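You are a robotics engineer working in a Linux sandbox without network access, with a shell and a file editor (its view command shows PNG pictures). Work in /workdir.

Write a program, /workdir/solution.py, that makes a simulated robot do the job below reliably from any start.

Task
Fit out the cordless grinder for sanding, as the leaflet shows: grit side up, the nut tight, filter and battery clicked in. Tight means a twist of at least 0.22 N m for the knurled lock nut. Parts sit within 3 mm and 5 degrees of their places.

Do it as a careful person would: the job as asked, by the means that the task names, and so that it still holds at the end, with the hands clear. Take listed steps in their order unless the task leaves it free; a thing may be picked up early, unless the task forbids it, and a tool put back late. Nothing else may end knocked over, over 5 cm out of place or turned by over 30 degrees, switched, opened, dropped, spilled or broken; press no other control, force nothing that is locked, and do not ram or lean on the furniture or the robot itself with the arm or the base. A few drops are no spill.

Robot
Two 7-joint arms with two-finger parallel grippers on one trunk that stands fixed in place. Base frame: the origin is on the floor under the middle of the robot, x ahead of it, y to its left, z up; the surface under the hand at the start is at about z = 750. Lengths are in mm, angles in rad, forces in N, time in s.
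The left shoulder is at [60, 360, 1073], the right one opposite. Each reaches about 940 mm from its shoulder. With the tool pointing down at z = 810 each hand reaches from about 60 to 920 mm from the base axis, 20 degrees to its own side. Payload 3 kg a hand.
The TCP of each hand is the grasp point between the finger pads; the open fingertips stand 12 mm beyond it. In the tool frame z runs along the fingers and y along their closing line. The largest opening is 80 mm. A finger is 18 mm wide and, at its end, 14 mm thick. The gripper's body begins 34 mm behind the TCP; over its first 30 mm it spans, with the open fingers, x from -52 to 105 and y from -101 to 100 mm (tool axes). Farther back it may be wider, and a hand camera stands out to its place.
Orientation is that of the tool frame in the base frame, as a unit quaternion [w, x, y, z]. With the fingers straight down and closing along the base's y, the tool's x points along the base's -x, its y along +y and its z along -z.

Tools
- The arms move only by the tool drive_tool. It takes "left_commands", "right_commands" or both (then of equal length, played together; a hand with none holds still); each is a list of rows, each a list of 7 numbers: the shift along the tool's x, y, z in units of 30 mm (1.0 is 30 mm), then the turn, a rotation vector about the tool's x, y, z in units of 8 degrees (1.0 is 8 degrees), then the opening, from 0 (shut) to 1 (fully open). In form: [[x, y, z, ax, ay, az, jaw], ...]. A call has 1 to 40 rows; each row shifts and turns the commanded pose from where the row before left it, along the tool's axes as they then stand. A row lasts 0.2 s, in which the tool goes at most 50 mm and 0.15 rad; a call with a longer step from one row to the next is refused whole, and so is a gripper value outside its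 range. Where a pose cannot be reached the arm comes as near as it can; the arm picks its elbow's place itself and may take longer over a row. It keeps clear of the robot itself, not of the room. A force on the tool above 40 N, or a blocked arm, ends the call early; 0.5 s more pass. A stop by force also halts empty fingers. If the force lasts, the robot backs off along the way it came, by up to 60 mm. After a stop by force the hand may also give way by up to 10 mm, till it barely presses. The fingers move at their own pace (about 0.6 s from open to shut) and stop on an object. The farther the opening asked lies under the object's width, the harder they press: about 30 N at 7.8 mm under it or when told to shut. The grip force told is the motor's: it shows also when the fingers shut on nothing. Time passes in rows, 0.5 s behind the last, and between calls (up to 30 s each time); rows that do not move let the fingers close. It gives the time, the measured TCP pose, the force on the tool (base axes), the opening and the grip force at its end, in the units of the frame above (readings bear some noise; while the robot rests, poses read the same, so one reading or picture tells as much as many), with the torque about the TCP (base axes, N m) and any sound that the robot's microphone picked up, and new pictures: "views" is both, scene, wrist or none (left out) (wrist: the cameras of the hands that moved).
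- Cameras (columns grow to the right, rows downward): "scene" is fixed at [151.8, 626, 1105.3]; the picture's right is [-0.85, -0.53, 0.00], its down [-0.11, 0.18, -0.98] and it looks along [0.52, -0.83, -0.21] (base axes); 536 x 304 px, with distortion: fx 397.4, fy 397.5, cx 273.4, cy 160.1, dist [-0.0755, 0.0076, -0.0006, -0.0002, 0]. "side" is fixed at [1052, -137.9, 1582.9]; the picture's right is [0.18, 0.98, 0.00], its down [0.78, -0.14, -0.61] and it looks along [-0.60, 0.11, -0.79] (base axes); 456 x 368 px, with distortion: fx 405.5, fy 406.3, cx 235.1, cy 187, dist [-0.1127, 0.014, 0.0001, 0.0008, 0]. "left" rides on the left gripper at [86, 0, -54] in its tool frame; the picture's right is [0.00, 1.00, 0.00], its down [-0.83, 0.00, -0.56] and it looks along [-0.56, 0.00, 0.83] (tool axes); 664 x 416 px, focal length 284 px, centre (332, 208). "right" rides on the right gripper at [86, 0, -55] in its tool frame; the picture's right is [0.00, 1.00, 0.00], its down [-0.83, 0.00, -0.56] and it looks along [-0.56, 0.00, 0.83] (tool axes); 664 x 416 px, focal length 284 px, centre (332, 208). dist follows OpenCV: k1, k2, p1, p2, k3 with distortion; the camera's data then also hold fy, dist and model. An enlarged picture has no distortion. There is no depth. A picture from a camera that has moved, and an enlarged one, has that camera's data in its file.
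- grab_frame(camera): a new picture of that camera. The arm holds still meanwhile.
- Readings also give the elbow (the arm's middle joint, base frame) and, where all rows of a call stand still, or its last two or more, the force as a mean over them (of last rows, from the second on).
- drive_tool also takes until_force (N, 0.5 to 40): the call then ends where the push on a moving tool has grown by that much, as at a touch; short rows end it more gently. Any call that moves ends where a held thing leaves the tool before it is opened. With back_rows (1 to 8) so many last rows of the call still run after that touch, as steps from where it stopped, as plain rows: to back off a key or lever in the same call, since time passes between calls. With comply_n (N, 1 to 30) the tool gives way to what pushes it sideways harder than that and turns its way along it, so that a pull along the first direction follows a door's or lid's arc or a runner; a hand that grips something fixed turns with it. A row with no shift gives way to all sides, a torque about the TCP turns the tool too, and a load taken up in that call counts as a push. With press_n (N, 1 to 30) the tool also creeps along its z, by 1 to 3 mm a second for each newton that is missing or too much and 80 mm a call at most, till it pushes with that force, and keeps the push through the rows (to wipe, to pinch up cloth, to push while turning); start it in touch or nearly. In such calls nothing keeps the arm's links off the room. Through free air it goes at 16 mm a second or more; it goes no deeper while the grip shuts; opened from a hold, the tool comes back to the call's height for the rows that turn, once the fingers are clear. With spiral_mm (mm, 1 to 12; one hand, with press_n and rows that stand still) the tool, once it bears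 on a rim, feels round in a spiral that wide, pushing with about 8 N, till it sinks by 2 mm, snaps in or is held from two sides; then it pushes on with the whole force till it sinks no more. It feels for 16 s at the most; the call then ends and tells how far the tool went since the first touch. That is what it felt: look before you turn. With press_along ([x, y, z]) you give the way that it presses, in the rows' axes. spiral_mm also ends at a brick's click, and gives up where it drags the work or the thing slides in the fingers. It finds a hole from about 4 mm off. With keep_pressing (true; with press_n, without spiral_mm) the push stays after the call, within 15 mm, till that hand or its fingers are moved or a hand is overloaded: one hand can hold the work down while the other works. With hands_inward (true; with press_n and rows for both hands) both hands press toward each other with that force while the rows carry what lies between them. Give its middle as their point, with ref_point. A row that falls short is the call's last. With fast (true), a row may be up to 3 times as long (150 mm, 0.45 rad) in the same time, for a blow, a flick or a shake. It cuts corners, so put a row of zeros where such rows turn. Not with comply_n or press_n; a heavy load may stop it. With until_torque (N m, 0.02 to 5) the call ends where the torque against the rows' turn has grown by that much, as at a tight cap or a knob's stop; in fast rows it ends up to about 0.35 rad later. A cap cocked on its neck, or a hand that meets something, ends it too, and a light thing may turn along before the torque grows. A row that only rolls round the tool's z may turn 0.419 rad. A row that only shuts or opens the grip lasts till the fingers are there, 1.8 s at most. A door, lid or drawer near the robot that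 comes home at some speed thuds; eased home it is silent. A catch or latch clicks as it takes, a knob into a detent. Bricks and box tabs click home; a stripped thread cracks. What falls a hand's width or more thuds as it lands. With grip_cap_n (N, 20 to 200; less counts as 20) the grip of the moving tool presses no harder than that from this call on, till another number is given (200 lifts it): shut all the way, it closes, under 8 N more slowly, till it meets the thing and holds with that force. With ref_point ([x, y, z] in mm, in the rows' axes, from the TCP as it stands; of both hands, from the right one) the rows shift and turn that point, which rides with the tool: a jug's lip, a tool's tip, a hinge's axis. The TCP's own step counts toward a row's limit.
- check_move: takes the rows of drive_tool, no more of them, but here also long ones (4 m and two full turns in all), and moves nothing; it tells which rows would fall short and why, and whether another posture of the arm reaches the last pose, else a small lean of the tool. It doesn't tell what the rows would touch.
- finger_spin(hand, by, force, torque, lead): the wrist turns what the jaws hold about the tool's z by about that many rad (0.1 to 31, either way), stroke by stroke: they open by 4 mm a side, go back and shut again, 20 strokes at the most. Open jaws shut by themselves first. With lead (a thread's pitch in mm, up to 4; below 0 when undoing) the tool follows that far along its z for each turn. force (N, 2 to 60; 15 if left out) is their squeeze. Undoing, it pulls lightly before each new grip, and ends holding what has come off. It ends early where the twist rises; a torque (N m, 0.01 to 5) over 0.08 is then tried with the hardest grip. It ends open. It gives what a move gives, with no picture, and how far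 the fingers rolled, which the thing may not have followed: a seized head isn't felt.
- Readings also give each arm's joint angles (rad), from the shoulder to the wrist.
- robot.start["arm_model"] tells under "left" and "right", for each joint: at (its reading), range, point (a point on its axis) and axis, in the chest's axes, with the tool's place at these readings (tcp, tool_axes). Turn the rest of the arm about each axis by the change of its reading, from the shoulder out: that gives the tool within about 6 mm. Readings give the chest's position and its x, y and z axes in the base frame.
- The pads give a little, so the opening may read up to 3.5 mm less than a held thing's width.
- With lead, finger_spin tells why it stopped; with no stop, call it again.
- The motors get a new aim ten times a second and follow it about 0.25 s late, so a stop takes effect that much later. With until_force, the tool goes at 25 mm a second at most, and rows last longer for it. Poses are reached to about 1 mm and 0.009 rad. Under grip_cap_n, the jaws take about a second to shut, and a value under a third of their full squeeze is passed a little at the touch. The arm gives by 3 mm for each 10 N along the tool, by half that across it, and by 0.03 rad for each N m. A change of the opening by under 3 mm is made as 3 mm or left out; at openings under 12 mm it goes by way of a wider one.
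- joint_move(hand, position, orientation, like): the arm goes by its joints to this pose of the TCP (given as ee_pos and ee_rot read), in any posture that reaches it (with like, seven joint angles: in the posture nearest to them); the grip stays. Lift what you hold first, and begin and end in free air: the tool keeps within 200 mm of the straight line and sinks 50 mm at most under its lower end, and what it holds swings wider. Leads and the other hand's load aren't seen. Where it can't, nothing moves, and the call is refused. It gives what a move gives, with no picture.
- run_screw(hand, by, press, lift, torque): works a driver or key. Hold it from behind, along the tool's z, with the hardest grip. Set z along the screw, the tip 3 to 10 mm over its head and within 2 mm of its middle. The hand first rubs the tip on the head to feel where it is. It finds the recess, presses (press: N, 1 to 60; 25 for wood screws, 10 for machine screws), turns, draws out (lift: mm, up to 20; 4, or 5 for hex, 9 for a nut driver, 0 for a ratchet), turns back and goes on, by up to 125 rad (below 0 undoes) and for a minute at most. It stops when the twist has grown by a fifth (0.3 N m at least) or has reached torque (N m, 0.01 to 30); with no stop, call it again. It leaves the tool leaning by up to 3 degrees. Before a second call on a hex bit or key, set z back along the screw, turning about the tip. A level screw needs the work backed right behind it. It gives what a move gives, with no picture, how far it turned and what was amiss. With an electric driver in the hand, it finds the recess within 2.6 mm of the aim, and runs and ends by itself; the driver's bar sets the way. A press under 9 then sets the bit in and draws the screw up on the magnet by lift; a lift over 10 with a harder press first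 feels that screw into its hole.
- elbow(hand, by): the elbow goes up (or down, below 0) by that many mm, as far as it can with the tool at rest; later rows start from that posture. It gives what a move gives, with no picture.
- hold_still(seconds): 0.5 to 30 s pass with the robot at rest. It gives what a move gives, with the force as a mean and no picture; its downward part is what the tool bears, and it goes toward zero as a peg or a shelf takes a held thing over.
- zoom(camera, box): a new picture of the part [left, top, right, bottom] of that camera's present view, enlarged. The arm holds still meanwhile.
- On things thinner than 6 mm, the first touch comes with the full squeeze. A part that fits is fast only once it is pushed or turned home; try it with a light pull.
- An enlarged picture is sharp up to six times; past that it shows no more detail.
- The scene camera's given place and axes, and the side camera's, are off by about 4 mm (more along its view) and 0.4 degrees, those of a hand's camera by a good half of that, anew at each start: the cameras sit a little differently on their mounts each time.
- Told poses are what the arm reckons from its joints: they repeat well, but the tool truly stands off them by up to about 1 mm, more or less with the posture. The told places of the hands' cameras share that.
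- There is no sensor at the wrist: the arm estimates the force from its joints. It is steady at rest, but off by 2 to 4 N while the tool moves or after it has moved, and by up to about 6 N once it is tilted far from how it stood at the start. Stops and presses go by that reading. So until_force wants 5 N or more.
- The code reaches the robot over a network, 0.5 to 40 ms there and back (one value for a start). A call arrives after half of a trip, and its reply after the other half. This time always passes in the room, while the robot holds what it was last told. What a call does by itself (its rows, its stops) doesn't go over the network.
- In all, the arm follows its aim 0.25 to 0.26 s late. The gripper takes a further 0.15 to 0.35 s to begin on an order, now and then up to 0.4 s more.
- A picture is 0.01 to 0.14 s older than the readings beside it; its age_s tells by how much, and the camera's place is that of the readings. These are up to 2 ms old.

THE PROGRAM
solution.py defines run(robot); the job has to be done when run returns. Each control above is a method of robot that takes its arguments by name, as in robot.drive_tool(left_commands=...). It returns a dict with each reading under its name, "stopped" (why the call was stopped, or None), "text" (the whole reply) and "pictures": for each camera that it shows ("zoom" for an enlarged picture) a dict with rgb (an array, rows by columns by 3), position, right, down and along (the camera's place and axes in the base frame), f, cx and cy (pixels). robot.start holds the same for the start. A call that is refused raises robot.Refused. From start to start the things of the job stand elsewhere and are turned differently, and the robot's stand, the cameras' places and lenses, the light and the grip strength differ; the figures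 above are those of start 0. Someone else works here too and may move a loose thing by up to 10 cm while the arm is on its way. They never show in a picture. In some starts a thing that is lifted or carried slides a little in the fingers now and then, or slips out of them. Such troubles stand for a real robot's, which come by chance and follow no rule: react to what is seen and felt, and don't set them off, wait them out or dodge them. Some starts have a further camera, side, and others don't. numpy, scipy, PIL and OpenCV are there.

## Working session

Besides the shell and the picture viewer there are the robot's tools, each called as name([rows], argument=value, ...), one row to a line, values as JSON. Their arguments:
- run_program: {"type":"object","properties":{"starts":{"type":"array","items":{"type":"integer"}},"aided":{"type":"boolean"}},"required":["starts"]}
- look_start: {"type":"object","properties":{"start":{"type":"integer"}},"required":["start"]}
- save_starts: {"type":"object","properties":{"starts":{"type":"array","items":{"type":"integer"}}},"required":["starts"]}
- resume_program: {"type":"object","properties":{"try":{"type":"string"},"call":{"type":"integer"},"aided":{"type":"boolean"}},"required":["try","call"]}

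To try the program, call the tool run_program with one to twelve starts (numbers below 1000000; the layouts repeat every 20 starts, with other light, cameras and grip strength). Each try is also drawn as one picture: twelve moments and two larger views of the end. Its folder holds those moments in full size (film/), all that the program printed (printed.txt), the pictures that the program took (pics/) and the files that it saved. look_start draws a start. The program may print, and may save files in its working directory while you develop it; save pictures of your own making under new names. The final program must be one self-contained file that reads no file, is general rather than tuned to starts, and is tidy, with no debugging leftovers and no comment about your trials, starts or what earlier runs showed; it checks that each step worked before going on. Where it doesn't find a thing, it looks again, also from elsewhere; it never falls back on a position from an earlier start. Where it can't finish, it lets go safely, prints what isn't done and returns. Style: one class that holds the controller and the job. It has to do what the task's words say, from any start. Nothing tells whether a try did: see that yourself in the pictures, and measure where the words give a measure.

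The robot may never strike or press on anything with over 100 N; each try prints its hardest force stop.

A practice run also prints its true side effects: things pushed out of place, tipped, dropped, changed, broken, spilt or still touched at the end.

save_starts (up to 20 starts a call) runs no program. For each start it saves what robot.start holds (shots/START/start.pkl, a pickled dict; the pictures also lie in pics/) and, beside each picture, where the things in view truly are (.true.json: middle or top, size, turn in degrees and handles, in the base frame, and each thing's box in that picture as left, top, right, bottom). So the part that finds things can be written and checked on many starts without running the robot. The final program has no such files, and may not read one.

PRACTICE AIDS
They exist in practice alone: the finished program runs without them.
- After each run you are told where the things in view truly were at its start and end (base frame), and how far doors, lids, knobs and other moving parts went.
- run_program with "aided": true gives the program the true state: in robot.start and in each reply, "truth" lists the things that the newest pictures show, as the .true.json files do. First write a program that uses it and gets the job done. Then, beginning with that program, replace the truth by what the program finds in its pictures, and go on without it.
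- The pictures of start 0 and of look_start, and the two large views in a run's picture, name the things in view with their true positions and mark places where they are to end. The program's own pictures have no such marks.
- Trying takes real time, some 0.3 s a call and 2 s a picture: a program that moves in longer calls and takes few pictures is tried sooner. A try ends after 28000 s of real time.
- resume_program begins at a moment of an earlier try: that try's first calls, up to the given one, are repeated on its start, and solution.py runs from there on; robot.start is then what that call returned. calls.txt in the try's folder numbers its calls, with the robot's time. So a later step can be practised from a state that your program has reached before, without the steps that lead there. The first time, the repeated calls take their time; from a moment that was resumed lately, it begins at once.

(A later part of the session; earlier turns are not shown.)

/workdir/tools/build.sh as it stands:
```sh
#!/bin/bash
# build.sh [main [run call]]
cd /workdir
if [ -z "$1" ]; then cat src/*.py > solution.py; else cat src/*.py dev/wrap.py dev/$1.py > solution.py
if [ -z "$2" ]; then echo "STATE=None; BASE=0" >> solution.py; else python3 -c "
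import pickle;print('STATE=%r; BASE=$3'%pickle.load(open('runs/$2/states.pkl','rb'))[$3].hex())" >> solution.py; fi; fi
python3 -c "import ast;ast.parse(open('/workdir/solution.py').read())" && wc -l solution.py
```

```bash
cd /workdir && sed -i 's/^TIP, HEEL = 12.3, -5.3 .*/TIP = 12.3  # where a finger ends along the tool'"'"'s z/' src/b_models.py && grep -n "^TIP" src/b_models.py && tools/build.sh && sed -n 520,1010p solution.py
```

```text
70:TIP = 12.3  # where a finger ends along the tool's z
1892 solution.py
    return view.distances


def edge_scores(view, edges, shifts, tolerance, most=90):
    """How well the model's edges lie on the picture's for each shift of them, from 0 to 1."""
    points, across, rim = (column[::len(column) // most + 1] for column in edges)
    if not len(points):
        return np.zeros(len(shifts))
    normal = picture_normals(view, across)
    kind = np.round(np.arctan2(normal[:, 1], normal[:, 0]) * 8 / np.pi).astype(int) % 8
    pixels, scale = project(view, points + shifts[:, None])
    column, row = np.moveaxis(np.clip(pixels + 0.5, 0, view.size - 1).astype(int), -1, 0)
    miss = np.minimum(edge_distances(view)[kind, row, column], 99) * scale
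    worth = np.where(rim, 1.0, 0.5)
    return np.exp(-(miss / (tolerance + 0.5 * scale)) ** 2) @ worth / worth.sum()


def grid(reach, step, height=0):
    """Shifts on a square grid, on several levels if a height is given."""
    side, levels = np.arange(-reach, reach + 0.01, step), np.arange(-height, height + 0.01, step)
    return np.stack(np.meshgrid(side, side, levels), -1).reshape(-1, 3)


def finger_edges(_thing, pose, view, _others):
    ends = FINGER_EDGES + view.opening / 2 * Y
    ends = apply(pose, np.vstack([ends, ends * (1, -1, 1)]))
    points = np.vstack([np.linspace(a, b, 16) for a, b in ends])
    across = unit(np.cross(np.repeat(ends[:, 1] - ends[:, 0], 16, axis=0), view.eye - points))
    return points, across, np.ones(len(points), bool)


def find_mount(view):
    """How far a hand's camera stands off its told pose, from where it sees the open fingers."""
    shifts = grid(8, 0.8, 8) @ view.tool[:3, :3].T
    scores = edge_scores(view, finger_edges(None, view.tool, view, None), shifts, 0.6)
    found = fit(Record(middle=np.zeros(3), rough=0.5), frame(shifts[scores.argmax()]) @ view.tool, [view], None,
                (3, 3, 3, 0.2, 0.2, 0.2), (1.2, 0.8, 0.6), finger_edges)
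    return inverse(view.camera) @ view.tool @ inverse(found.pose) @ view.camera, found.support


def white_of(view):
    """The colour that the pale bench has in this view."""
    pixels = view.rgb[::3, ::3].reshape(-1, 3)
    low, high = np.percentile(pixels.min(1), (88, 98))
    return np.median(pixels[(pixels.min(1) >= low) & (pixels.min(1) <= high)], axis=0)


def colour_share(colour, points, view, others):
    """The share of the points in sight that show the colour, or None if none is in sight."""
    column, row = project(view, points[in_sight(view, points, others)])[0].round().astype(int).T
    return float(np.mean(colour(view.hsv[row, column]))) if len(row) else None


def contrast(thing, pose, view, others):
    """How much the thing's colour differs from that around it."""
    points, across, rim = visible_edges(thing, pose, view, others)
    inside = apply(pose, thing.skin)
    inside, around = inside[in_sight(view, inside, others)], (points + 4 * across)[rim]
    if not (len(inside) and len(around)):
        return 0.0
    inside, around = (sample(view.tone, project(view, group)[0]) for group in (inside, around))
    return np.median(np.linalg.norm(around - np.median(inside, axis=0), axis=1))


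def share_in_sight(thing, pose, view, others):
    return in_sight(view, apply(pose, thing.skin), others).mean()


def rate(thing, found, view, others):
    """Add to a fit its merit: edges met, in the right colours.  The disc's colour tells which face shows."""
    found.merit = found.support * min(1.0, found.count / 30)
    toward = view.eye - found.pose[:3, 3]
    slant = angle(toward, found.pose[:3, 2])
    if hasattr(thing, "colour") and not (thing.by_rim and 80 < slant < 100):
        skin = apply(found.pose, thing.skin)
        share = colour_share(thing.colour, skin, view, others) or 0
        if thing is DISC and share and (colour_share(GRIT, skin, view, others) > share / 2) != (slant < 90):
            found.pose = found.pose @ about(thing.middle, turn(X, 180))
        found.merit *= min(1.0, 0.3 + 1.4 * share)
        found.merit *= min(1.0, 0.5 + 0.8 * contrast(thing, found.pose, view, others))
    if hasattr(thing, "button"):
        facing = angle(toward, found.pose[:3, 1]) < 72
        share = colour_share(ORANGE, apply(found.pose, thing.button), view, others) if facing else None
        found.merit *= 1.0 if share is None else 0.75 + 0.3 * share
    return found


def best_pose(thing, guesses, views, others, slack, tolerance, tries=6, axes=np.eye(3)):
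    """Score (pose, shifts) guesses coarsely, refine the most promising ones and give the best."""
    stride = len(thing.edges) // 250 * 2 + 1
    sparse = Record(edges=thing.edges[::stride], barrels=thing.barrels[::stride], solids=thing.solids)
    ranked = []
    for pose, shifts in guesses:
        scores = sum(edge_scores(view, visible_edges(sparse, pose, view, []), shifts, tolerance) for view in views)
        for _ in range(3):
            peak = shifts[scores.argmax()]
            ranked.append((scores.max(), frame(peak) @ pose))
            scores[np.abs(shifts - peak).max(1) < 1.5 * tolerance] = 0
    ranked.sort(key=lambda entry: -entry[0])
    reaches = np.geomspace(1.6 * tolerance, 0.7, 6)
    fits = [fit(thing, pose, views, others, slack, reaches, axes=axes) for _, pose in ranked[:tries]]
    return best(rate(thing, found, views[0], others) for found in fits)


def best(fits):
    return max(fits, key=lambda found: found.merit)


def polish(thing, found, view, others):
    """Try for a clearly better fit from the twins of a pose, and from poses that are turned a little either way."""
    turns = [about(thing.middle, turn(axis, degrees)) for degrees in (-16, 16, -8, 8, -8, 8)
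             for axis in ((X, Y, Z) if thing.period else (X, Y))]
    for changes in [thing.twins, *([change] for change in turns), thing.twins]:
        tries = [fit(thing, found.pose @ change, [view], others, (5, 5, 3, 10, 10, 10), (5, 4, 3, 2, 1.5, 1, 0.7))
                 for change in changes]
        other = best([found] + [rate(thing, other, view, others) for other in tries])
        found = other if other.merit > found.merit + 0.03 else found
    return found


def settle_yaw(found, view, others):
    """The best of the guard's fits from poses turned about its axis, which only its few end edges tell apart."""
    fits = (fit(GUARD, found.pose @ turn(Z, yaw), [view], others, (1, 1, 1, 1, 1, 3), (1.5, 1, 0.7, 0.5))
            for yaw in np.arange(-10, 11, 2.5))
    return best(rate(GUARD, other, view, others) for other in fits)


def find_kit(views):
    """The kit's pose, searched about the largest purple patch."""
    patches = []
    for view in views:
        mask = cv2.morphologyEx(np.uint8(PURPLE(view.hsv)), cv2.MORPH_OPEN, np.ones((3, 3)))
        _, _, stats, middles = cv2.connectedComponentsWithStats(cv2.dilate(mask, np.ones((7, 7))))
        for area, pixel in zip(stats[1:, 4], middles[1:]):
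            ray = view.camera[:3, :3] @ np.r_[(pixel - view.centre) / view.f, 1]
            patches.append((area, view.eye + ray * (BENCH_Z + 18 + PURPLE_MIDDLE[2] - view.eye[2]) / ray[2]))
    if not patches:
        return Record(merit=0.0)
    place = max(patches, key=lambda patch: patch[0])[1]
    guesses = [(frame(place) @ turn(Z, yaw) @ frame(-PURPLE_MIDDLE), grid(48, 4, 4)) for yaw in range(0, 360, 4)]
    return best_pose(KIT, guesses, views, [], (10, 10, 10, 0.05, 0.05, 5), 4, tries=3)


def relief(kit, things):
    """A function that tells how high the bench and the things on it are at points of the kit's frame."""
    def cell(points):
        x, y = (np.clip(points[..., i] / 3 + 200.5, 0, 449).astype(int) for i in (0, 1))
        return x, y

    heights = np.full((450, 450), -18, np.float32)
    for thing, pose in things:
        if not hasattr(thing, "fine_skin"):
            thing.fine_skin = np.vstack([surface_samples(solid, 3) for solid in thing.solids])
        points = apply(inverse(kit) @ pose, thing.fine_skin)
        np.maximum.at(heights, cell(points), np.float32(points[:, 2]))
    heights = cv2.morphologyEx(heights, cv2.MORPH_CLOSE, np.ones((3, 3)))
    return lambda points: heights[cell(points)]


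def resting_guesses(thing, rests, kit, ground, spot, reach, step):
    """The ways in which a part can lie near a spot of the kit's frame: leaning where that lowers it."""
    skin = thing.skin[::len(thing.skin) // (900 if thing.by_rim else 300) * 2 + 1]
    around = ground(spot + grid(reach + np.ptp(skin, axis=0).max() / 2, 3))
    leans = FLAT + [turn(turn(Z, way)[:3, 0], lean) for lean in thing.leans
                    for way in range(0, 360, 15 if thing.by_rim else 45 if thing.period else 30)
                    if np.ptp(around) > 4 and rests is not ON_EDGE]
    flat = grid(reach, step)
    for rest, yaw in itertools.product(rests, range(0, thing.period or 1, 15)):
        poses = frame(spot * (1, 1, 0)) @ leans @ turn(Z, yaw) @ rest @ frame(-thing.middle)
        heights = np.array([(ground(points + flat[:, None]) - points[:, 2]).max(1)
                            for points in (apply(pose, skin) for pose in poses)])
        lowest = heights <= np.minimum(heights.min(0) + (0 if thing.period else np.ptp(skin) / 20), heights[0] - 2)
        lowest[0] = True
        for pose, height, keep in zip(poses, heights, lowest):
            if keep.any():
                yield kit @ frame(height[keep].mean() * Z) @ pose, (
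                    flat[keep] + (height[keep] - height[keep].mean())[:, None] * Z) @ kit[:3, :3].T


def likely_spots(thing, kit, ground, view, others, most, near=None):
    """Spots of the kit's frame where the view shows the part's colour on nothing that is known."""
    cell, size = 4, np.ptp(thing.skin, axis=0)
    cells = np.stack(np.meshgrid(np.arange(-290, 230, cell), np.arange(-270, 550, cell), 0.0), -1)[:, :, 0]
    cells[..., 2] = ground(cells) + size.min() / 2 + 1
    points = apply(kit, cells.reshape(-1, 3))
    shown = in_sight(view, points, others)
    column, row = project(view, points[shown])[0].round().astype(int).T
    near_edges = (edge_distances(view)[:, row, column] < 0.6 * size.max()).mean(0)
    plan = np.uint8(15 * sample(view.tone, project(view, apply(kit, cells))[0]))
    behind = cv2.medianBlur(plan, int(1.3 * size.max() / cell) * 2 + 1)
    chance = np.minimum(np.linalg.norm(np.float32(plan) - behind, axis=2) / 20, 1).ravel() ** 2 * shown
    chance[shown] *= thing.colour(view.hsv[row, column]) * near_edges ** 2
    chance = cv2.GaussianBlur(chance.reshape(cells.shape[:2]), (0, 0), size.max() / 4.5 / cell)
    chance /= 1 + (np.maximum(distance(BOARD, cells * (1, 1, 0)), 0) / 160) ** 2
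    if near is not None:
        chance /= np.sqrt(1 + ((cells - near)[..., :2] ** 2).sum(2) / 100 ** 2)
    spots = []
    while len(spots) < most and chance.max() > 0.05:
        spots.append(cells.reshape(-1, 3)[chance.argmax()])
        chance[np.abs(cells - spots[-1])[..., :2].max(-1) < 34] = 0
    return spots


def distinctness(thing, pose, view, others):
    """How much better a pose meets the picture's edges than it would if shifted: little on stripes or rough things."""
    points, across, rim = visible_edges(thing, pose, view, others)
    if not len(points):
        return 0.0
    worth, tolerance, supports = np.where(rim, 1.0, 0.4), thing.rough + project(view, points)[1], []
    for way in [0 * X] + [(view.camera @ turn(Z, a))[:3, 0] for a in range(0, 360, 45)]:
        shifted = points + max(3.5, 2.5 * tolerance.mean()) * way
        planes, strength, _ = match_edges(view, shifted, across, 0.7)
        miss = ((shifted - view.eye) * planes).sum(1)
        supports.append(np.sqrt(strength) * np.exp(-(miss / tolerance) ** 2) @ worth / worth.sum())
    return supports[0] - max(supports[1:])


def find_resting(thing, kit, ways, spot, view, others, reach, tries):
    """The best pose of a part that lies within reach of a spot, in one of the (ground, rests) ways."""
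    step, fits = 2 if np.ptp(thing.skin) < 50 else 4, []
    around = spot + grid(reach + np.ptp(thing.skin) / 2, 3)
    for ground, rests in {(ground(around).tobytes(), id(rests)): (ground, rests) for ground, rests in ways}.values():
        guesses = resting_guesses(thing, rests, kit, ground, spot, reach, step)
        found = best_pose(thing, guesses, [view], others, (5, 5, 1.5, 1, 1, 10), 0.75 * step, tries)
        found = polish(thing, found, view, others) if reach < 20 else found
        if is_small_ring(thing):
            found.merit *= min(1.0, 0.55 + 2 * distinctness(thing, found.pose, view, others))
        if room(apply(found.pose, thing.skin), others) < -4 or share_in_sight(thing, found.pose, view, others) < 0.6:
            found.merit *= 0.5
        fits.append(found)
    return best(fits)


# ---------------------------------------------------------------- room and reach

SIDES = {"left": 1, "right": -1}
OTHER = {"left": "right", "right": "left"}
REST = {"left": [400, 390, 1150], "right": [400, -550, 1150]}
REST_JOINTS = [0.0, -0.6, 0.0, 2.4, 0.0, 1.3, 0.0]
# The bench, and the room that the hand leaves to other people's things beside the board.
BENCH_TOP = box((-500, 450), (-300, 1200), (-60, -18))
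BENCH = Record(solids=[BENCH_TOP, box(140, (482, 520), (-18, -13)), ring(52, (-18, 85), (-70, 585)),
                       box((-70, 300), (552, 1200), (-18, 56)), box((-110, 300), (660, 1200), (-18, 270))])
# Where to look for loose parts, where there is room for one on the board and on the bench,
# and where a flat one juts over the board's edge with the cradle behind it.
LOOKOUTS = [(20, 370, 0), (-20, -90, 0), (-60, 120, 0)]
SPARE_PLACES = [(-92, y, 0) for y in range(40, 350, 60)] + [
    (-30, 325, 0), (30, 325, 0), (90, 280, 0), (60, 260, 0), (-60, -160, 0), (0, -160, 0)]
BENCH_PLACES = [(-200, y, -18) for y in range(-100, 480, 40)]
EDGE_PLACES = [(-96, 187, 0)]
SURE, LIKELY = 0.82, 0.6   # merits of a fit: enough to find a part, enough to confirm a known one
STAND_OFF = 45             # how far behind a grip the hand stops to look
SPARE = 14                 # how much wider than a part the fingers open about it
NEIGHBOURLY = 190          # how near a loose part may be in the way of a grip on another
ATTEMPTS = 8
PITCH, TIGHT = 1.5, 0.3    # the spindle's thread, and the torque for the nut in N m
NUT_GRIP_Z = 125.5         # the height of the hand that turns the nut
FEELERS = [(0, 0, 0)] + [apply(turn(Z, 137.5 * k), 0.55 * np.sqrt(k) * X) for k in range(1, 12)]


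def room(points, things, limit=25.0):
    """The least distance from the points to the (shape, pose) things, up to a limit."""
    for thing, pose in things:
        local = apply(inverse(pose), points)
        low, high = local.min(0), local.max(0)
        for solid in thing.solids:
            reach = solid.half + max(limit, 0)
            if (low < solid.centre + reach).all() and (high > solid.centre - reach).all():
                near = local[local[:, 2] < solid.centre[2] + reach[2]]
                limit = min(limit, distance(solid, near).min())
    return limit


def drags(skin, goals, floor, things):
    """The shifts by which a part can be slid on a floor, so that it has less far to go to a goal; the best first."""
    start = np.r_[(skin.min(0) + skin.max(0))[:2] / 2, goals[0, 2]]
    radius = np.linalg.norm((skin - start)[:, :2], axis=1).max() + 2
    hurdles = [(solid, inverse(pose)) for thing, pose in things for solid in thing.solids
               if solid is not floor and solid is not BENCH_TOP
               and apply(pose, solid.centre)[2] - np.abs(pose[2, :3]) @ solid.half < skin[:, 2].max() + 2]

    def squeeze(points):
        free = functools.reduce(np.minimum, (distance(solid, apply(back, points)) for solid, back in hurdles))
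        overhang = (np.abs(points - floor.centre) - floor.half + 20)[..., :2].max(-1)
        return np.maximum(np.maximum(radius - free, overhang), 0)

    cells = goals[0] + grid(500, 10)
    toll = (10 + 10 * squeeze(cells)).reshape(101, 101)
    left = 10 * np.linalg.norm(cells[:, None] - goals, axis=2).min(1).reshape(toll.shape)
    for _ in range(150):
        left = np.minimum(left, cv2.erode(left, cv2.getStructuringElement(cv2.MORPH_CROSS, (3, 3))) + toll)
    ways = np.linalg.norm(cells - start, axis=1)
    gains = (left.ravel() + ways)[ways < 15].min() - left.ravel() - ways / 2
    return [cells[i] - start for i in np.argsort(-gains)
            if gains[i] > 8 and squeeze(np.linspace(start, cells[i], 40)).max() <= squeeze(start) + 1]


def arm_posture(hand, tool):
    """Roughly where the wrist's joints and the elbow stand for a tool pose, and the wrist's angles."""
    shoulder = np.array([60, 360 * SIDES[hand], 1073])
    along, wrist = tool[:3, 2], apply(tool, (0, 0, -207))
    joint = wrist
    for _ in range(3):
        span, line = np.linalg.norm(joint - shoulder), unit(joint - shoulder)
        ahead = np.clip((span ** 2 + 327 ** 2 - 393 ** 2) / (2 * span), -326, 326)
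        elbow = shoulder + ahead * line + np.sqrt(327 ** 2 - ahead ** 2) * unit(Z - line[2] * line)
        back = unit(np.cross(along, np.cross(elbow - wrist, along)))
        joint = wrist + 88 * back
    roll = SIDES[hand] * np.degrees(np.arctan2(back @ tool[:3, 1], back @ tool[:3, 0]))
    return Record(span=np.linalg.norm(joint - shoulder), roll=(roll + 225) % 360 - 225,
                  bend=np.degrees(np.arctan2((elbow - joint) @ back, (joint - elbow) @ along)),
                  twist=angle(np.cross(along, back), np.cross(elbow - shoulder, joint - elbow)),
                  links=np.array([wrist, wrist - 35 * along, joint, joint + 65 * np.cross(along, back),
                                  0.7 * joint + 0.3 * elbow, 0.35 * joint + 0.65 * elbow, elbow]))


def strain(hand, tool, least_bend=-15):
    """How awkward a tool pose is for an arm; infinite where it is out of reach."""
    arm = arm_posture(hand, tool)
    if not (250 < arm.span < 712 and -195 < arm.roll < 105 and least_bend < arm.bend < 165 and arm.twist < 140):
        return np.inf
    return (max(0, arm.span - 660) / 10 + max(0, 25 - arm.bend) ** 2 / 50 + max(0, arm.twist - 105) / 3
            + max(0, abs(arm.roll + 45) - 120) / 10 + abs(arm.roll) / 200)


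def seats_of(part):
    """The poses in which a part sits rightly on the grinder."""
    return [part.seat @ turn(Z, yaw) for yaw in range(0, 360, part.period or 15)]


def even_roll(hand, poses):
    """A way through the poses on which the wrist rolls evenly from its first angle to its last."""
    way = [poses[0]] + subdivide(poses, 120, 30)
    rolls = np.array([arm_posture(hand, pose).roll for pose in way])
    excess = rolls - np.linspace(rolls[0], rolls[-1], len(way))
    return [pose @ turn(Z, SIDES[hand] * degrees) for pose, degrees in zip(way, excess)]


def fingers_down(tool):
    return about(tool[:3, 3], swing(tool[:3, 2], -Z)) @ tool


def routes(hand, start, goal):
    """Groups of ways between two poses; a way has up to three legs: up, across and down.

    On later ones the fingers point down in between, which keeps the wrist off its stops.  The last are drawn by lot.
    """
    def route(between, rises):
        way = even_roll(hand, [frame(rise * Z) @ pose for pose, rise in zip([start, *between, goal], rises)])
        return [way[:1], way[1:], [goal]]

    half, dice = blend(start, goal, 0.5), np.random.default_rng(0)
    yield [[[goal]]]
    for back, between in itertools.product((0, 80), (
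            [half], [fingers_down(half)], [fingers_down(start), fingers_down(goal)])):
        heights = np.array([start, *between, goal])[:, 2, 3]
        yield (route(frame(-back * X) @ between, heights.max() + more - heights) for more in (0, 25, 50, 80, 120, 180))
    for size in np.repeat([100, 150, 200, 250], 4):
        yield (route([frame(dice.uniform(-0.7, 0.7, 3) * (size, size, 0)) @ blend(half, fingers_down(half), share)],
                     dice.uniform(0, size, 3)) for share in np.linspace(0, 1, 15))


def aim(target, way, lean, yaw):
    """The tool pose whose camera looks at a point from this far, leaning from straight down toward yaw."""
    upright = turn(Z, yaw) @ turn(Y, 34 - lean) @ DOWN
    return frame(target - apply(upright @ CAMERA, way * Z)) @ upright


class GrinderJob:
    """Drives the robot through the job.  A step that fails raises RuntimeError with the reason."""

    def __init__(self, robot):
        self.robot = robot
        self.reading = dict(robot.start)
        self.hand = "right"
        self.jaw = {hand: 80.0 for hand in SIDES}
        self.cameras = {hand: {} for hand in SIDES}
        self.lenses = {camera: (np.array(picture["rgb"].shape[1::-1]), picture["f"])
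                       for camera, picture in robot.start["pictures"].items()}
        self.kit = None
        self.watch = None  # the kit's pose as the other hand's camera sees it, while that looks on
        self.places = {}   # name of a part: its pose in the kit's frame
        self.lost = {}     # name of a part whose place is not known: where it was last, or None
        self.held = None   # part, hand, and the part's pose in that hand's tool frame
        self.fitted = []   # names of the parts that are on the grinder
        self.fast = []     # names of those that have clicked in or are tight
        self.sounds = ""   # what has been heard
        self.mishaps = []  # (hand, tool pose) that the hand has failed to get to

    # ------------------------------------------------------------ moving

    def call(self, control, **arguments):
        try:
            reply = getattr(self.robot, control)(**arguments)
        except self.robot.Refused as refusal:
            raise RuntimeError(f"{control} was refused: {refusal}") from refusal
        self.reading.update(reply)
        self.sounds += str(reply.get("heard", ""))
        if self.held and ("left the tool" in str(reply.get("stopped"))
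                          or self.reading[self.held.hand + "_opening"] < self.held.width / 3):
            part, tool, self.held = self.held.part, self.tool_of(self.held.hand), None
            self.lost[part.name] = apply(inverse(self.kit), tool[:3, 3])
            raise RuntimeError(f"the {part.name} slipped out of the fingers")
        return reply

    def tool_of(self, hand):
        w, x, y, z = self.reading[hand + "_ee_rot"]
        return frame(self.reading[hand + "_ee_pos"], Rotation.from_quat([x, y, z, w]).as_matrix())

    @property
    def tool(self):
        return self.tool_of(self.hand)

    @property
    def opening(self):
        return self.reading[self.hand + "_opening"]

    @property
    def other(self):
        return OTHER[self.hand]

    @property
    def loaded(self):
        return self.held is not None and self.held.hand == self.hand

    def rows(self, poses):
        """The commands that take the hand from each pose to the next."""
        steps = [inverse(a) @ b for a, b in zip(poses, poses[1:])]
        return {self.hand + "_commands":
                [np.r_[step[:3, 3] / 30, rotvec(step) / 8, self.jaw[self.hand] / 80].tolist() for step in steps]}

    def drive(self, *poses, step=40, turn_step=7.5, **options):
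        """Go in straight lines through the poses."""
        path = [self.tool] + subdivide([self.tool, *poses], step, turn_step)
        for first in range(0, len(path) - 1, 40):
            reply = self.call("drive_tool", **self.rows(path[first:first + 41]), **options)
            if reply["stopped"]:
                break
        return reply

    def mishap(self, goal, reason):
        """Note that the hand failed to get to a pose, and give the error to raise."""
        self.mishaps.append((self.hand, goal))
        return RuntimeError(reason)

    def effort(self, hand, tool):
        """The strain of a tool pose, and more where the hand has failed before."""
        return strain(hand, tool) + 15 * sum(hand == failed and all(np.less(gap(tool, goal), (100, 20)))
                                             for failed, goal in self.mishaps)

    def go(self, *poses, **options):
        """Go through the poses and make sure that the hand got to the last."""
        for way in (poses, poses[-1:]):
            stopped = self.drive(*way, **options)["stopped"]
            short, sweep = gap(self.tool, poses[-1])
            if not stopped and short < 3 and sweep < 2:
                return
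            if stopped or short > 15 or np.linalg.norm(self.reading[self.hand + "_force"]) > 15:
                break
        raise self.mishap(poses[-1], stopped or f"the {self.hand} hand fell short by {short:.0f} mm")

    def nudge(self, shift, **options):
        """Shift the hand slowly along the kit's axes."""
        return self.drive(frame(self.kit[:3, :3] @ shift) @ self.tool, step=0.6, **options)

    def grip(self, opening, **options):
        self.jaw[self.hand] = min(opening, 80)
        return self.drive(self.tool, self.tool, self.tool, **options)

    def things(self, but=None):
        """All that is known to stand about, as (shape, pose)."""
        fixed = [(KIT, self.kit), (LEAFLET, self.kit @ LEAFLET_POSE), (HAND, self.tool_of(self.other))]
        parts = [(part, self.kit @ self.places[part.name]) for part in PARTS if part.name in self.places]
        if self.held:
            parts.append((self.held.part, self.tool_of(self.held.hand) @ self.held.pose))
        return [(thing, pose) for thing, pose in fixed + parts if thing is not but]

    def loose_parts(self):
        return [part for part in PARTS if part.name in self.places and part.name not in self.fitted]

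    def neighbours(self, part, within):
        """The loose parts near one, the nearest first."""
        ways = {other.name: gap(self.places[part.name], self.places[other.name])[0] for other in self.loose_parts()}
        return sorted((other for other in PARTS if 0 < ways.get(other.name, 0) < within), key=lambda p: ways[p.name])

    def obstacles(self, but=None):
        return self.things(self.held.part if self.loaded else but) + [(BENCH, self.kit)]

    def body_room(self, hand, tool, but=None):
        """Free room about a hand's body and forearm."""
        things = [(thing, pose) for thing, pose in self.obstacles(but) if thing is not HAND or hand == self.hand]
```

```bash
cd /workdir && sed -n 1010,1460p solution.py
```

```text
        things = [(thing, pose) for thing, pose in self.obstacles(but) if thing is not HAND or hand == self.hand]
        return min(room(apply(tool, HAND_SKIN), things), room(arm_posture(hand, tool).links, things, 85) - 60)

    def finger_room(self, tool, opening, but=None, skim=0):
        """Free room about the fingers, less their lowest skim mm."""
        points = apply(tool, finger_skin(opening))
        points[:, 2] = np.maximum(points[:, 2], points[:, 2].min() + skim)
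        return room(points, self.obstacles(but))

    def room_at(self, tool):
        """Free room about the whole hand and what it holds."""
        free = min(self.body_room(self.hand, tool), self.finger_room(tool, max(self.opening, self.jaw[self.hand])))
        if self.loaded:
            free = min(free, room(apply(tool @ self.held.pose, self.held.part.skin), self.obstacles()))
        return free

    def in_reach(self, poses):
        path = [self.tool] + subdivide([self.tool, *poses], 1000, 60)
        return "fall short" not in self.call("check_move", **self.rows(path))["text"]

    def follow_route(self, goal):
        """Go to a pose by a way on which nothing is touched, if there is one.

        If possible the way leaves a wide berth and keeps the wrist bent, since a straight one may flip over.
        """
        ends = [(pose, self.room_at(pose) - 1) for pose in (self.tool, goal)]
        bent = min(24, *(arm_posture(self.hand, pose).bend - 3 for pose, _ in ends))

        def is_free(route):
            way = subdivide(sum(route, [self.tool]), 15, 8)
            needs = (min(berth, *(free + gap(pose, end)[0] / 10 for end, free in ends)) for pose in way)
            return (all(strain(self.hand, pose, least_bend) < np.inf for pose in way[2:-2])
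                    and all(self.room_at(pose) >= need for pose, need in zip(way, needs)))

        for least_bend, berth in itertools.product((bent, min(bent, 0)), (15, 4)):
            found = filter(None, (next(filter(is_free, group), None) for group in routes(self.hand, self.tool, goal)))
            for route in itertools.islice(found, 5):
                if self.in_reach(sum(route, [])):
                    for leg in route:
                        if max(gap(self.tool, leg[-1])) > 1:
                            self.go(*leg, step=25 if self.loaded else 40)
                    return True
        return False

    def unwind(self):
        """Raise the hand into free air, bit by bit if a joint is at its end; then go to rest by the joints."""
        for _ in range(14):
            if self.tool[2, 3] > 1080:
                self.call("joint_move", hand=self.hand, position=REST[self.hand], orientation=[0, 0, 1, 0],
                          like=REST_JOINTS)
                return
            least = min(self.room_at(self.tool), 5) - 1
            for shift in (0 * Z, -50 * self.tool[:3, 2], -60 * X):
                aside = frame(shift) @ self.tool
                way = [self.tool, aside, frame((REST[self.hand][2] - aside[2, 3]) * Z) @ aside]
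                if all(self.room_at(pose) > least for pose in subdivide(way, 15, 8)):
                    if self.drive(*way[1:], step=15, until_force=15)["stopped"]:
                        return
                    break

    def travel(self, goal):
        """Go to a pose without touching anything; by way of the resting posture if the arm is in a tangle."""
        if self.room_at(goal) < -3 or self.body_room(self.hand, goal) < 0:
            raise self.mishap(goal, f"there is no room for the {self.hand} hand")
        if not self.follow_route(goal):
            self.unwind()
            if not self.follow_route(goal):
                raise self.mishap(goal, f"no free way for the {self.hand} hand")

    def park(self, hand):
        """Take a hand out of the way, with its arm in an easy posture."""
        self.hand = hand
        if np.linalg.norm(self.tool[:3, 3] - REST[hand]) > 20:
            self.travel(frame(REST[hand]) @ DOWN)
        if np.abs(self.reading[hand + "_joint angles"][2:5:2]).max() > 0.7:
            self.unwind()

    def use(self, hand):
        """Make a hand the working one, with the other one parked."""
        self.park(OTHER[hand])
        self.hand = hand

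    # ------------------------------------------------------------ looking

    def picture(self, around=None, hand=None, offset=np.eye(4)):
        """A view from a hand, the working one if none is named, enlarged around the points if any are given."""
        hand = hand or self.hand
        if around is None:
            picture = self.call("grab_frame", camera=hand)["pictures"][hand]
        else:
            size, f = self.lenses[hand]
            local = apply(inverse(self.tool_of(hand) @ CAMERA), around)
            pixels = np.clip(f * local[:, :2] / np.maximum(local[:, 2:], 20) + size / 2, 0, size)
            half = size / 2 * np.clip(((np.ptp(pixels, axis=0) + 40) / size).max(), 0.2, 1)
            middle = np.clip((pixels.min(0) + pixels.max(0)) / 2, half, size - half)
            corners = np.r_[middle - half, middle + half].round().astype(int).tolist()
            picture = self.call("zoom", camera=hand, box=corners)["pictures"]["zoom"]
        return make_view(picture, self.tool_of(hand), self.reading[hand + "_opening"], offset, **self.cameras[hand])

    def set_up(self):
        """Calibrate both hand cameras and find the grinder."""
        for x, y in ((540, 190), (470, 260), (580, 140)):
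            views = []
            for self.hand, side in SIDES.items():
                self.go(frame((x, side * y, 1110)) @ turn(Y, 10) @ DOWN)
                view = self.picture()
                mount, support = find_mount(view)
                if support > 0.6 and not self.cameras[self.hand]:
                    self.cameras[self.hand] = {"mount": mount, "white": white_of(view)}
                views.append(self.picture())
            found = find_kit(views)
            if found.merit > 0.5 and all(self.cameras.values()):
                self.kit = found.pose
                self.places = {PAD.name: frame(PAD_POST), DISC.name: frame(DISC_POST)}
                self.lost = {part.name: None for part in PARTS if part.name not in self.places}
                return
        raise RuntimeError("the grinder was not found")

    def sight_kit(self, *views):
        """Take a whole view and measure the kit's pose anew in it and in the given ones."""
        views, others = [self.picture(), *views], self.things(but=KIT)
        level = about(apply(self.tool, 30 * Z), swing(self.kit[:3, 2], Z)) @ self.kit
        found = fit(KIT, level, views, others, (2, 2, 1.5, 0.2, 0.2, 0.4))
        if found.support < 0.7 and found.count > 200:
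            guesses = [(level @ turn(Z, yaw), grid(20, 2)) for yaw in range(-4, 5)]
            pushed = best_pose(KIT, guesses, views, others, (4, 4, 1.5, 0.2, 0.2, 1), 2.5, tries=3)
            if max(found.support, pushed.support) < 0.55:
                pushed = find_kit(views[:1])
            found = pushed if pushed.merit > max(found.support + 0.08, 0.55) else found
        if found.count > 150 and found.support < 0.38:
            raise RuntimeError("the grinder is no longer where it was")
        if found.count > 60 and found.support > 0.5:
            self.kit = found.pose
        return views[0]

    def sight_spindle(self, view, slack=(1.5, 1.5, 0.2)):
        """Shift the kit's pose to where a view shows the spindle: the grinder has play in its cradle."""
        found = fit(SPINDLE, self.kit, [view], self.things(but=KIT), (*slack, 0.01, 0.01, 0.01), (2, 1.2, 0.8, 0.5))
        if found.support > 0.5 and found.count > 20:
            self.kit = found.pose

    def look_at(self, spot, way=330, facing=Z):
        """Bring a camera over a spot of the kit's frame, as nearly along a direction as it can, and give its view."""
        options = []
        for hand, lean, yaw in itertools.product(SIDES, (15, 25, 35, 45), (0, 30, 60)):
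            pose = aim(apply(self.kit, spot), way, lean, -SIDES[hand] * yaw)
            free = min(self.body_room(hand, pose), self.finger_room(pose, 80))
            cost = self.effort(hand, pose) + yaw / 20 + (hand != self.hand) - 23 * abs((pose @ CAMERA)[:3, 2] @ facing)
            options.append(Record(hand=hand, pose=pose, merit=free - cost))
        self.use(best(options).hand)
        self.travel(best(options).pose)
        if self.opening < 75:
            self.grip(80)
        return self.sight_kit()

    def shows(self, view, part):
        return share_in_sight(part, self.kit @ self.places[part.name], view, self.things(but=part)) > 0.8

    def sight(self, part):
        """Measure a part anew in an enlarged picture, and tell whether it is still about its noted place."""
        pose, others = self.kit @ self.places[part.name], self.things(but=part)
        view = self.picture(apply(pose, part.skin))
        found = best_pose(part, [(pose, grid(4, 1))], [view], others, (4, 4, 1, 2, 2, 6), 1.5, tries=2)
        found = found if found.merit > 0.9 or part.by_rim else polish(part, found, view, others)
        if found.merit > LIKELY:
            self.places[part.name] = inverse(self.kit) @ found.pose
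        return found.merit > LIKELY

    def lose(self, part):
        self.lost[part.name] = self.places.pop(part.name)[:3, 3]

    def ways_to_lie(self, part):
        """A lost part's (ground, rests): one that was elsewhere before may lie on or under things, or on its edge."""
        bare = relief(self.kit, [(KIT, self.kit)])
        if self.lost[part.name] is None:
            return [(bare, part.rests)]
        heaped = relief(self.kit, [(thing, pose) for thing, pose in self.things(but=part)
                                   if thing is KIT or hasattr(thing, "seat")])
        return ([(heaped, part.rests), (bare, part.rests)] + [(bare, ON_EDGE)] * is_small_ring(part)
                + [(relief(self.kit, [(EMPTY_BOARD, self.kit)]), part.rests)] * (part is DISC))

    def examine(self, part, place):
        """Fit a lost part to an enlarged picture of a place, and note it as found if that leaves no doubt."""
        view, others = self.picture(apply(self.kit @ place, part.skin)), self.things(but=part)
        found = find_resting(part, self.kit, self.ways_to_lie(part), apply(place, part.middle), view, others, 16, 12)
        place, slant = inverse(self.kit) @ found.pose, angle(view.eye - found.pose[:3, 3], found.pose[:3, 2])
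        if found.merit > SURE and (part.period or not 70 < slant < 110):
            self.places[part.name] = place
            del self.lost[part.name]
        return Record(part=part, place=place, merit=found.merit)

    def search(self, part, view):
        """Search a view for a lost part, and give the fits that remain in doubt."""
        others, ways, doubts = self.things(but=part), self.ways_to_lie(part), []
        count = 10 if is_small_ring(part) else 3
        likely = likely_spots(part, self.kit, ways[0][0], view, others, 3 * count, self.lost[part.name])
        for first in range(0, len(likely), count):
            rough = [find_resting(part, self.kit, ways, spot, view, others, 40 if part.by_rim else 24, 40 // count)
                     for spot in likely[first:first + count]]
            for guess in sorted(rough, key=lambda found: -found.merit)[:3]:
                if guess.merit > 0.5:
                    doubts.append(self.examine(part, inverse(self.kit) @ guess.pose))
                if part.name not in self.lost:
                    return []
        return doubts

    def take_stock(self, view):
        """Check the loose parts that a view should show, search it for the lost ones, and give the doubtful fits."""
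        for part in self.loose_parts():
            if self.shows(view, part) and not self.sight(part):
                self.lose(part)
        return [doubt for part in sorted(PARTS, key=lambda part: -len(part.skin)) if part.name in self.lost
                for doubt in self.search(part, view)]

    def survey(self, near=None):
        """Look about, first near a point, till no part is lost; go close to what might be one."""
        spots, visited = np.array(LOOKOUTS, float), []
        if near is not None:
            close = near * (1, 1, 0) + np.array([(0, 0, 0), (-40, 90, 0), (-40, -90, 0)])
            spots = np.vstack([close, spots[np.linalg.norm(spots - near, axis=1).argsort()]])
        for number, spot in enumerate(np.vstack([spots, spots + (70, 45, 0), spots - (70, 45, 0)]), 1):
            doubts = [doubt for doubt in self.take_stock(self.look_at(np.minimum(spot, (60, 420, 0))))
                      if doubt.merit > 0.7 and all(gap(doubt.place, place)[0] > 20 for place in visited)]
            if doubts and (near is not None or number >= len(spots)):
                part, place = best(doubts).part, best(doubts).place
                visited.append(place)
                if self.attempt(self.look_at, apply(place, part.middle), 230, Z if part.period else place[:3, 2]):
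                    self.examine(part, place)
            if not self.lost:
                return

    def find(self, part):
        """Make sure of a part's place."""
        self.survey(self.lost[part.name] if part.name in self.lost else self.places[part.name][:3, 3])
        if part.name in self.lost:
            raise RuntimeError(f"the {part.name} is not to be found")

    def sight_held(self):
        """Measure how the held part sits in the fingers, and give the view of the hand that holds it."""
        part, axes = self.held.part, self.tool[:3, :3]
        pose, others = self.tool @ self.held.pose, self.things(but=part) if self.watch is None else []
        views = [self.picture(apply(pose, part.skin))]
        if self.watch is not None:
            views.append(self.picture(apply(pose, part.skin), self.other, self.kit @ inverse(self.watch)))
        found = rate(part, fit(part, pose, views, others, (2, 1, 2, 2, 5, 2), (2.5, 1.5, 1, 0.7, 0.5), axes=axes),
                     views[0], others)
        for doubt, reach, step, sweep in (SURE, 12, 1.5, 30), (LIKELY if part.by_rim else 0.75, 39, 3, 90):
            if found.merit < doubt:
                views[0] = views[0] if reach < 20 else self.picture()
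                slips = [turn(X, a / 2) if part.by_rim else turn(Y, a) for a in range(-sweep, sweep + 1, 5)]
                shifts = grid(reach, step, step * part.by_rim) @ axes[:, [0, 2, 1]].T
                guesses = [(self.tool @ slip @ self.held.pose, shifts) for slip in slips]
                guesses += [(found.pose @ twin, shifts) for twin in part.twins if not part.by_rim]
                slipped = best_pose(part, guesses, views, others, (3, 1, 3, 3, 6, 3), step, axes=axes)
                found = slipped if slipped.merit > found.merit + 0.04 else found
            if part is GUARD:
                found = settle_yaw(found, views[0], others)
        if found.merit < (0.4 if part.by_rim and self.watch is None else LIKELY):
            raise RuntimeError(f"the {part.name} is not to be seen in the fingers")
        self.held.pose = inverse(self.tool) @ found.pose
        return views[0]

    # ------------------------------------------------------------ taking and setting down

    def awkwardness(self, hand, tool, grip, part, but=None):
        """The cost of a hand's coming to a grip; infinite where it would touch something."""
        cost = self.effort(hand, tool) if part.by_rim or tool[2, 2] < -0.42 else np.inf
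        for pose in (tool, tool @ frame(-STAND_OFF / 2 * Z), tool @ frame(-STAND_OFF * Z)):
            if cost < np.inf:
                free = 2 * self.finger_room(pose, grip.width + SPARE, part, 6)
                free = free if free < 4 else min(free, self.body_room(hand, pose, but))
                cost += np.inf if free < 4 else max(0, 12 - free) / 2
        return cost if cost == np.inf or self.finger_room(tool, grip.width + SPARE, part) > -1 else np.inf

    def choose_grip(self, part, targets, fitting):
        """The easiest hand and grip to take a part to one of the (pose, cost) targets, or None."""
        pose = self.places[part.name]
        picks = [(grip.cost + strain(hand, self.kit @ pose @ grip.pose), hand, grip)
                 for hand in SIDES for grip in part.grips if grip.fits or not fitting]
        targets = sorted(((target, cost + gap(pose, target)[1] / 120) for target, cost in targets), key=lambda t: t[1])
        leads_on = functools.cache(lambda index: fitting or self.leads_on(part, targets[index][0]))
        plan, least = None, np.inf
        for bound, hand, grip in sorted(picks, key=lambda pick: pick[0]):
            if not targets or bound + targets[0][1] >= least:
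                break
            if room(apply(grip.pose, finger_skin(grip.width + 6)), [(part, np.eye(4))]) < 0:
                continue
            taking = grip.cost + self.awkwardness(hand, self.kit @ pose @ grip.pose, grip, part) + (hand != self.hand)
            for index, (target, cost) in enumerate(targets):
                if taking + cost >= least - 0.5:
                    break
                cost += taking + self.awkwardness(hand, self.kit @ target @ grip.pose, grip, part, but=part)
                cost += 25 if cost < least and not leads_on(index) else 0
                if cost < least:
                    plan, least = Record(hand=hand, grip=grip, opening=grip.width + SPARE, target=target), cost
        return plan

    def plan_fitting(self, part):
        """A plan to take a part straight to its seat; one that fits either way round is not turned without need."""
        place = self.places[part.name]
        seats = [(seat, gap(place, seat)[1] / 20 if part.period else 0) for seat in seats_of(part)]
        return self.choose_grip(part, seats, fitting=True)

    def leads_on(self, part, pose):
        """Whether one grip would take a part from this pose to its seat or, if it lies on its side, stand it up."""
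        upright = pose[2, 2] > 0.99
        return any(self.awkwardness(hand, self.kit @ pose @ grip.pose, grip, part, but=part) < 8
                   and (not upright or any(strain(hand, self.kit @ seat @ grip.pose) < 3 for seat in seats_of(part)))
                   for grip in part.grips if (grip.fits if upright else grip.pose[2, 2] < -0.45 and grip.cost < 8)
                   for hand in SIDES)

    def spare_places(self, part, pose, shunned=None):
        """Free resting poses on the board, away from a shunned point, each with its cost.

        A part that cannot be stood up is best laid down with its top toward the robot.
        """
        spots = [spot for spot in np.array(SPARE_PLACES)
                 if room(apply(self.kit, [spot + 45 * Z]), self.things(but=part), 45) > 44
                 and (shunned is None or np.linalg.norm(spot - shunned) > NEIGHBOURLY + 40)]
        rests = [turn(Y, 45)] if part.by_rim else part.rests + ON_EDGE[:1] * is_small_ring(part)
        for spot, rest, yaw in itertools.product(spots, rests, range(0, 360, 30)):
            place = turn(Z, yaw) @ rest @ frame(-part.middle)
            place = frame(spot - apply(place, part.skin)[:, 2].min() * Z) @ place
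            if place[2, 2] > -0.1 and max(gap(pose, place)) > 20:
                yield place, gap(pose, place)[0] / 100 + (0 if place[2, 2] > 0.99 else 45 + 5 * place[0, 2])

    def approach(self, part, planner):
        """Bring the open fingers round a part, planning anew till the plan suits what is measured from close by.

        Gives the plan, or None if the planner finds none.
        """
        for tolerance in 4, 5, 7, 10:
            plan = planner(part)
            if not plan:
                return None
            self.use(plan.hand)
            self.jaw[self.hand] = 80
            planned = self.kit @ self.levelled(part) @ plan.grip.pose
            self.travel(planned @ frame(-STAND_OFF * Z))
            view = self.sight_kit()
            if not self.sight(part):
                self.lose(part)
                self.search(part, view)
                raise RuntimeError(f"the {part.name} is no longer where it was")
            for other in self.neighbours(part, 100):
                if self.shows(view, other):
                    self.sight(other)
            tool = self.kit @ self.levelled(part) @ plan.grip.pose
            way = [tool @ frame(-back * Z) for back in (25, 12, 0)]
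            if max(gap(planned, tool)) < tolerance and all(
                    self.finger_room(pose, plan.opening, part, 6) > 0.9 and self.body_room(self.hand, pose, part) > 2
                    for pose in way):
                self.grip(plan.opening)
                self.drive(*way, step=4.5, until_force=9)
                if gap(self.tool, tool)[0] > 3.5:
                    raise self.mishap(tool, f"the fingers did not get to the {part.name}")
                return plan
        raise self.mishap(tool, f"the measures of the {part.name} do not agree")

    def is_on_post(self, part):
        place = self.places[part.name]
        return place[2, 2] > 0.99 and np.linalg.norm([DISC_POST, PAD_POST] - place[:3, 3], axis=1).min() < 7

    def levelled(self, part):
        """A part's place, made level if it lies on a post."""
        return frame(self.places[part.name][:3, 3]) if part.by_rim and self.is_on_post(part) else self.places[part.name]

    def take(self, part, plan):
        """Close the fingers on a part and lift it."""
        self.grip(0)
        if not max(0.7, plan.grip.width - 6) < self.opening < plan.grip.width + 6:
            raise self.mishap(self.tool, f"the fingers did not get hold of the {part.name}")
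        pose = inverse(self.tool) @ self.kit @ self.places.pop(part.name)
        self.held = Record(part=part, hand=self.hand, pose=pose, width=self.opening)
        self.go(frame(25 * Z) @ self.tool, step=5, until_force=15)
        self.sight_held()

    def carrying(self, pose, height=0):
        """The tool pose that holds the part this high over a pose of the kit's frame."""
        return self.kit @ frame(height * Z) @ pose @ inverse(self.held.pose)

    def held_place(self):
        return inverse(self.kit) @ self.tool @ self.held.pose

    def back_off(self):
        """Open the fingers and draw them back."""
        self.grip(self.opening + SPARE)
        self.go(self.tool @ frame(-STAND_OFF * Z), step=12)

    def release(self):
        self.places[self.held.part.name], self.held = self.held_place(), None
        self.back_off()

    def line_up(self, pose, height):
        """Hold the part just over a pose of the kit's frame, as measured in one view of both."""
        for _ in range(3):
            if self.body_room(self.hand, self.carrying(pose)) < 0:
                raise RuntimeError(f"the {self.held.part.name} has shifted too far in the fingers")
            self.go(self.carrying(pose, height), step=5, turn_step=3, until_force=15)
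            self.sight_kit(self.sight_held())
            if max(gap(self.tool, self.carrying(pose, height))) < 1:
                return

    def set_down(self, target):
        self.travel(self.carrying(target, 40))
        self.sight_held()
        self.line_up(target, 8)
        self.drive(self.carrying(target, -1), step=2, until_force=7)
        self.release()

    def plan_move(self, part, shunned=None):
        """A plan to put a part down where there is room about it, upright if possible, or None.

        A ring that stands on its edge may be taken from either face.
        """
        place = self.places[part.name]
        for face in EITHER_FACE if not part.period and place[2, 2] < 0.3 else FLAT:
            self.places[part.name] = place @ face
            plan = self.choose_grip(part, self.spare_places(part, place @ face, shunned), fitting=False)
            if plan:
                return plan
        self.places[part.name] = place
        return None

    def move_aside(self, part, shunned=None):
        plan = self.approach(part, lambda part: self.plan_move(part, shunned))
        if plan:
            self.take(part, plan)
            self.set_down(plan.target)
        return bool(plan)

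    def touches(self, part):
        """The ways to set the shut fingertips on top of a part: on its middle or, on a round one, near its rim."""
        place = self.places[part.name]
        middle, top = apply(place, part.middle), relief(np.eye(4), [(part, place)])
        offsets = [(40 if part.by_rim else 11) * turn(Z, a)[:3, 0] for a in range(0, 360, 45) if not part.period]
        for hand, offset, yaw, tilt in itertools.product(SIDES, [0 * X] + offsets, range(0, 360, 30), FINE_TILTS):
            tool = grips(middle + offset, [yaw], [tilt], 0)[0].pose
            tips = apply(tool, FINGER_SKIN)
            tool = frame((top(tips) - tips[:, 2]).max() * Z) @ tool
            grip = Record(pose=inverse(place) @ frame(4 * Z) @ tool, width=-SPARE)
            cost = self.awkwardness(hand, self.kit @ place @ grip.pose, grip, part)
            if cost < np.inf:
                yield Record(hand=hand, grip=grip, opening=0, tool=tool, cost=cost + abs(tilt) / 10 + 3 * offset.any())

    def plan_drag(self, part):
        """A way to slide a part under the shut fingertips: toward the open, or a flat one to the board's edge."""
        def is_free(hand, tool):
            return (strain(hand, tool) < 8 and self.finger_room(tool, 0, part, 6) > 2
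                    and self.body_room(hand, tool, part) > 4)
```

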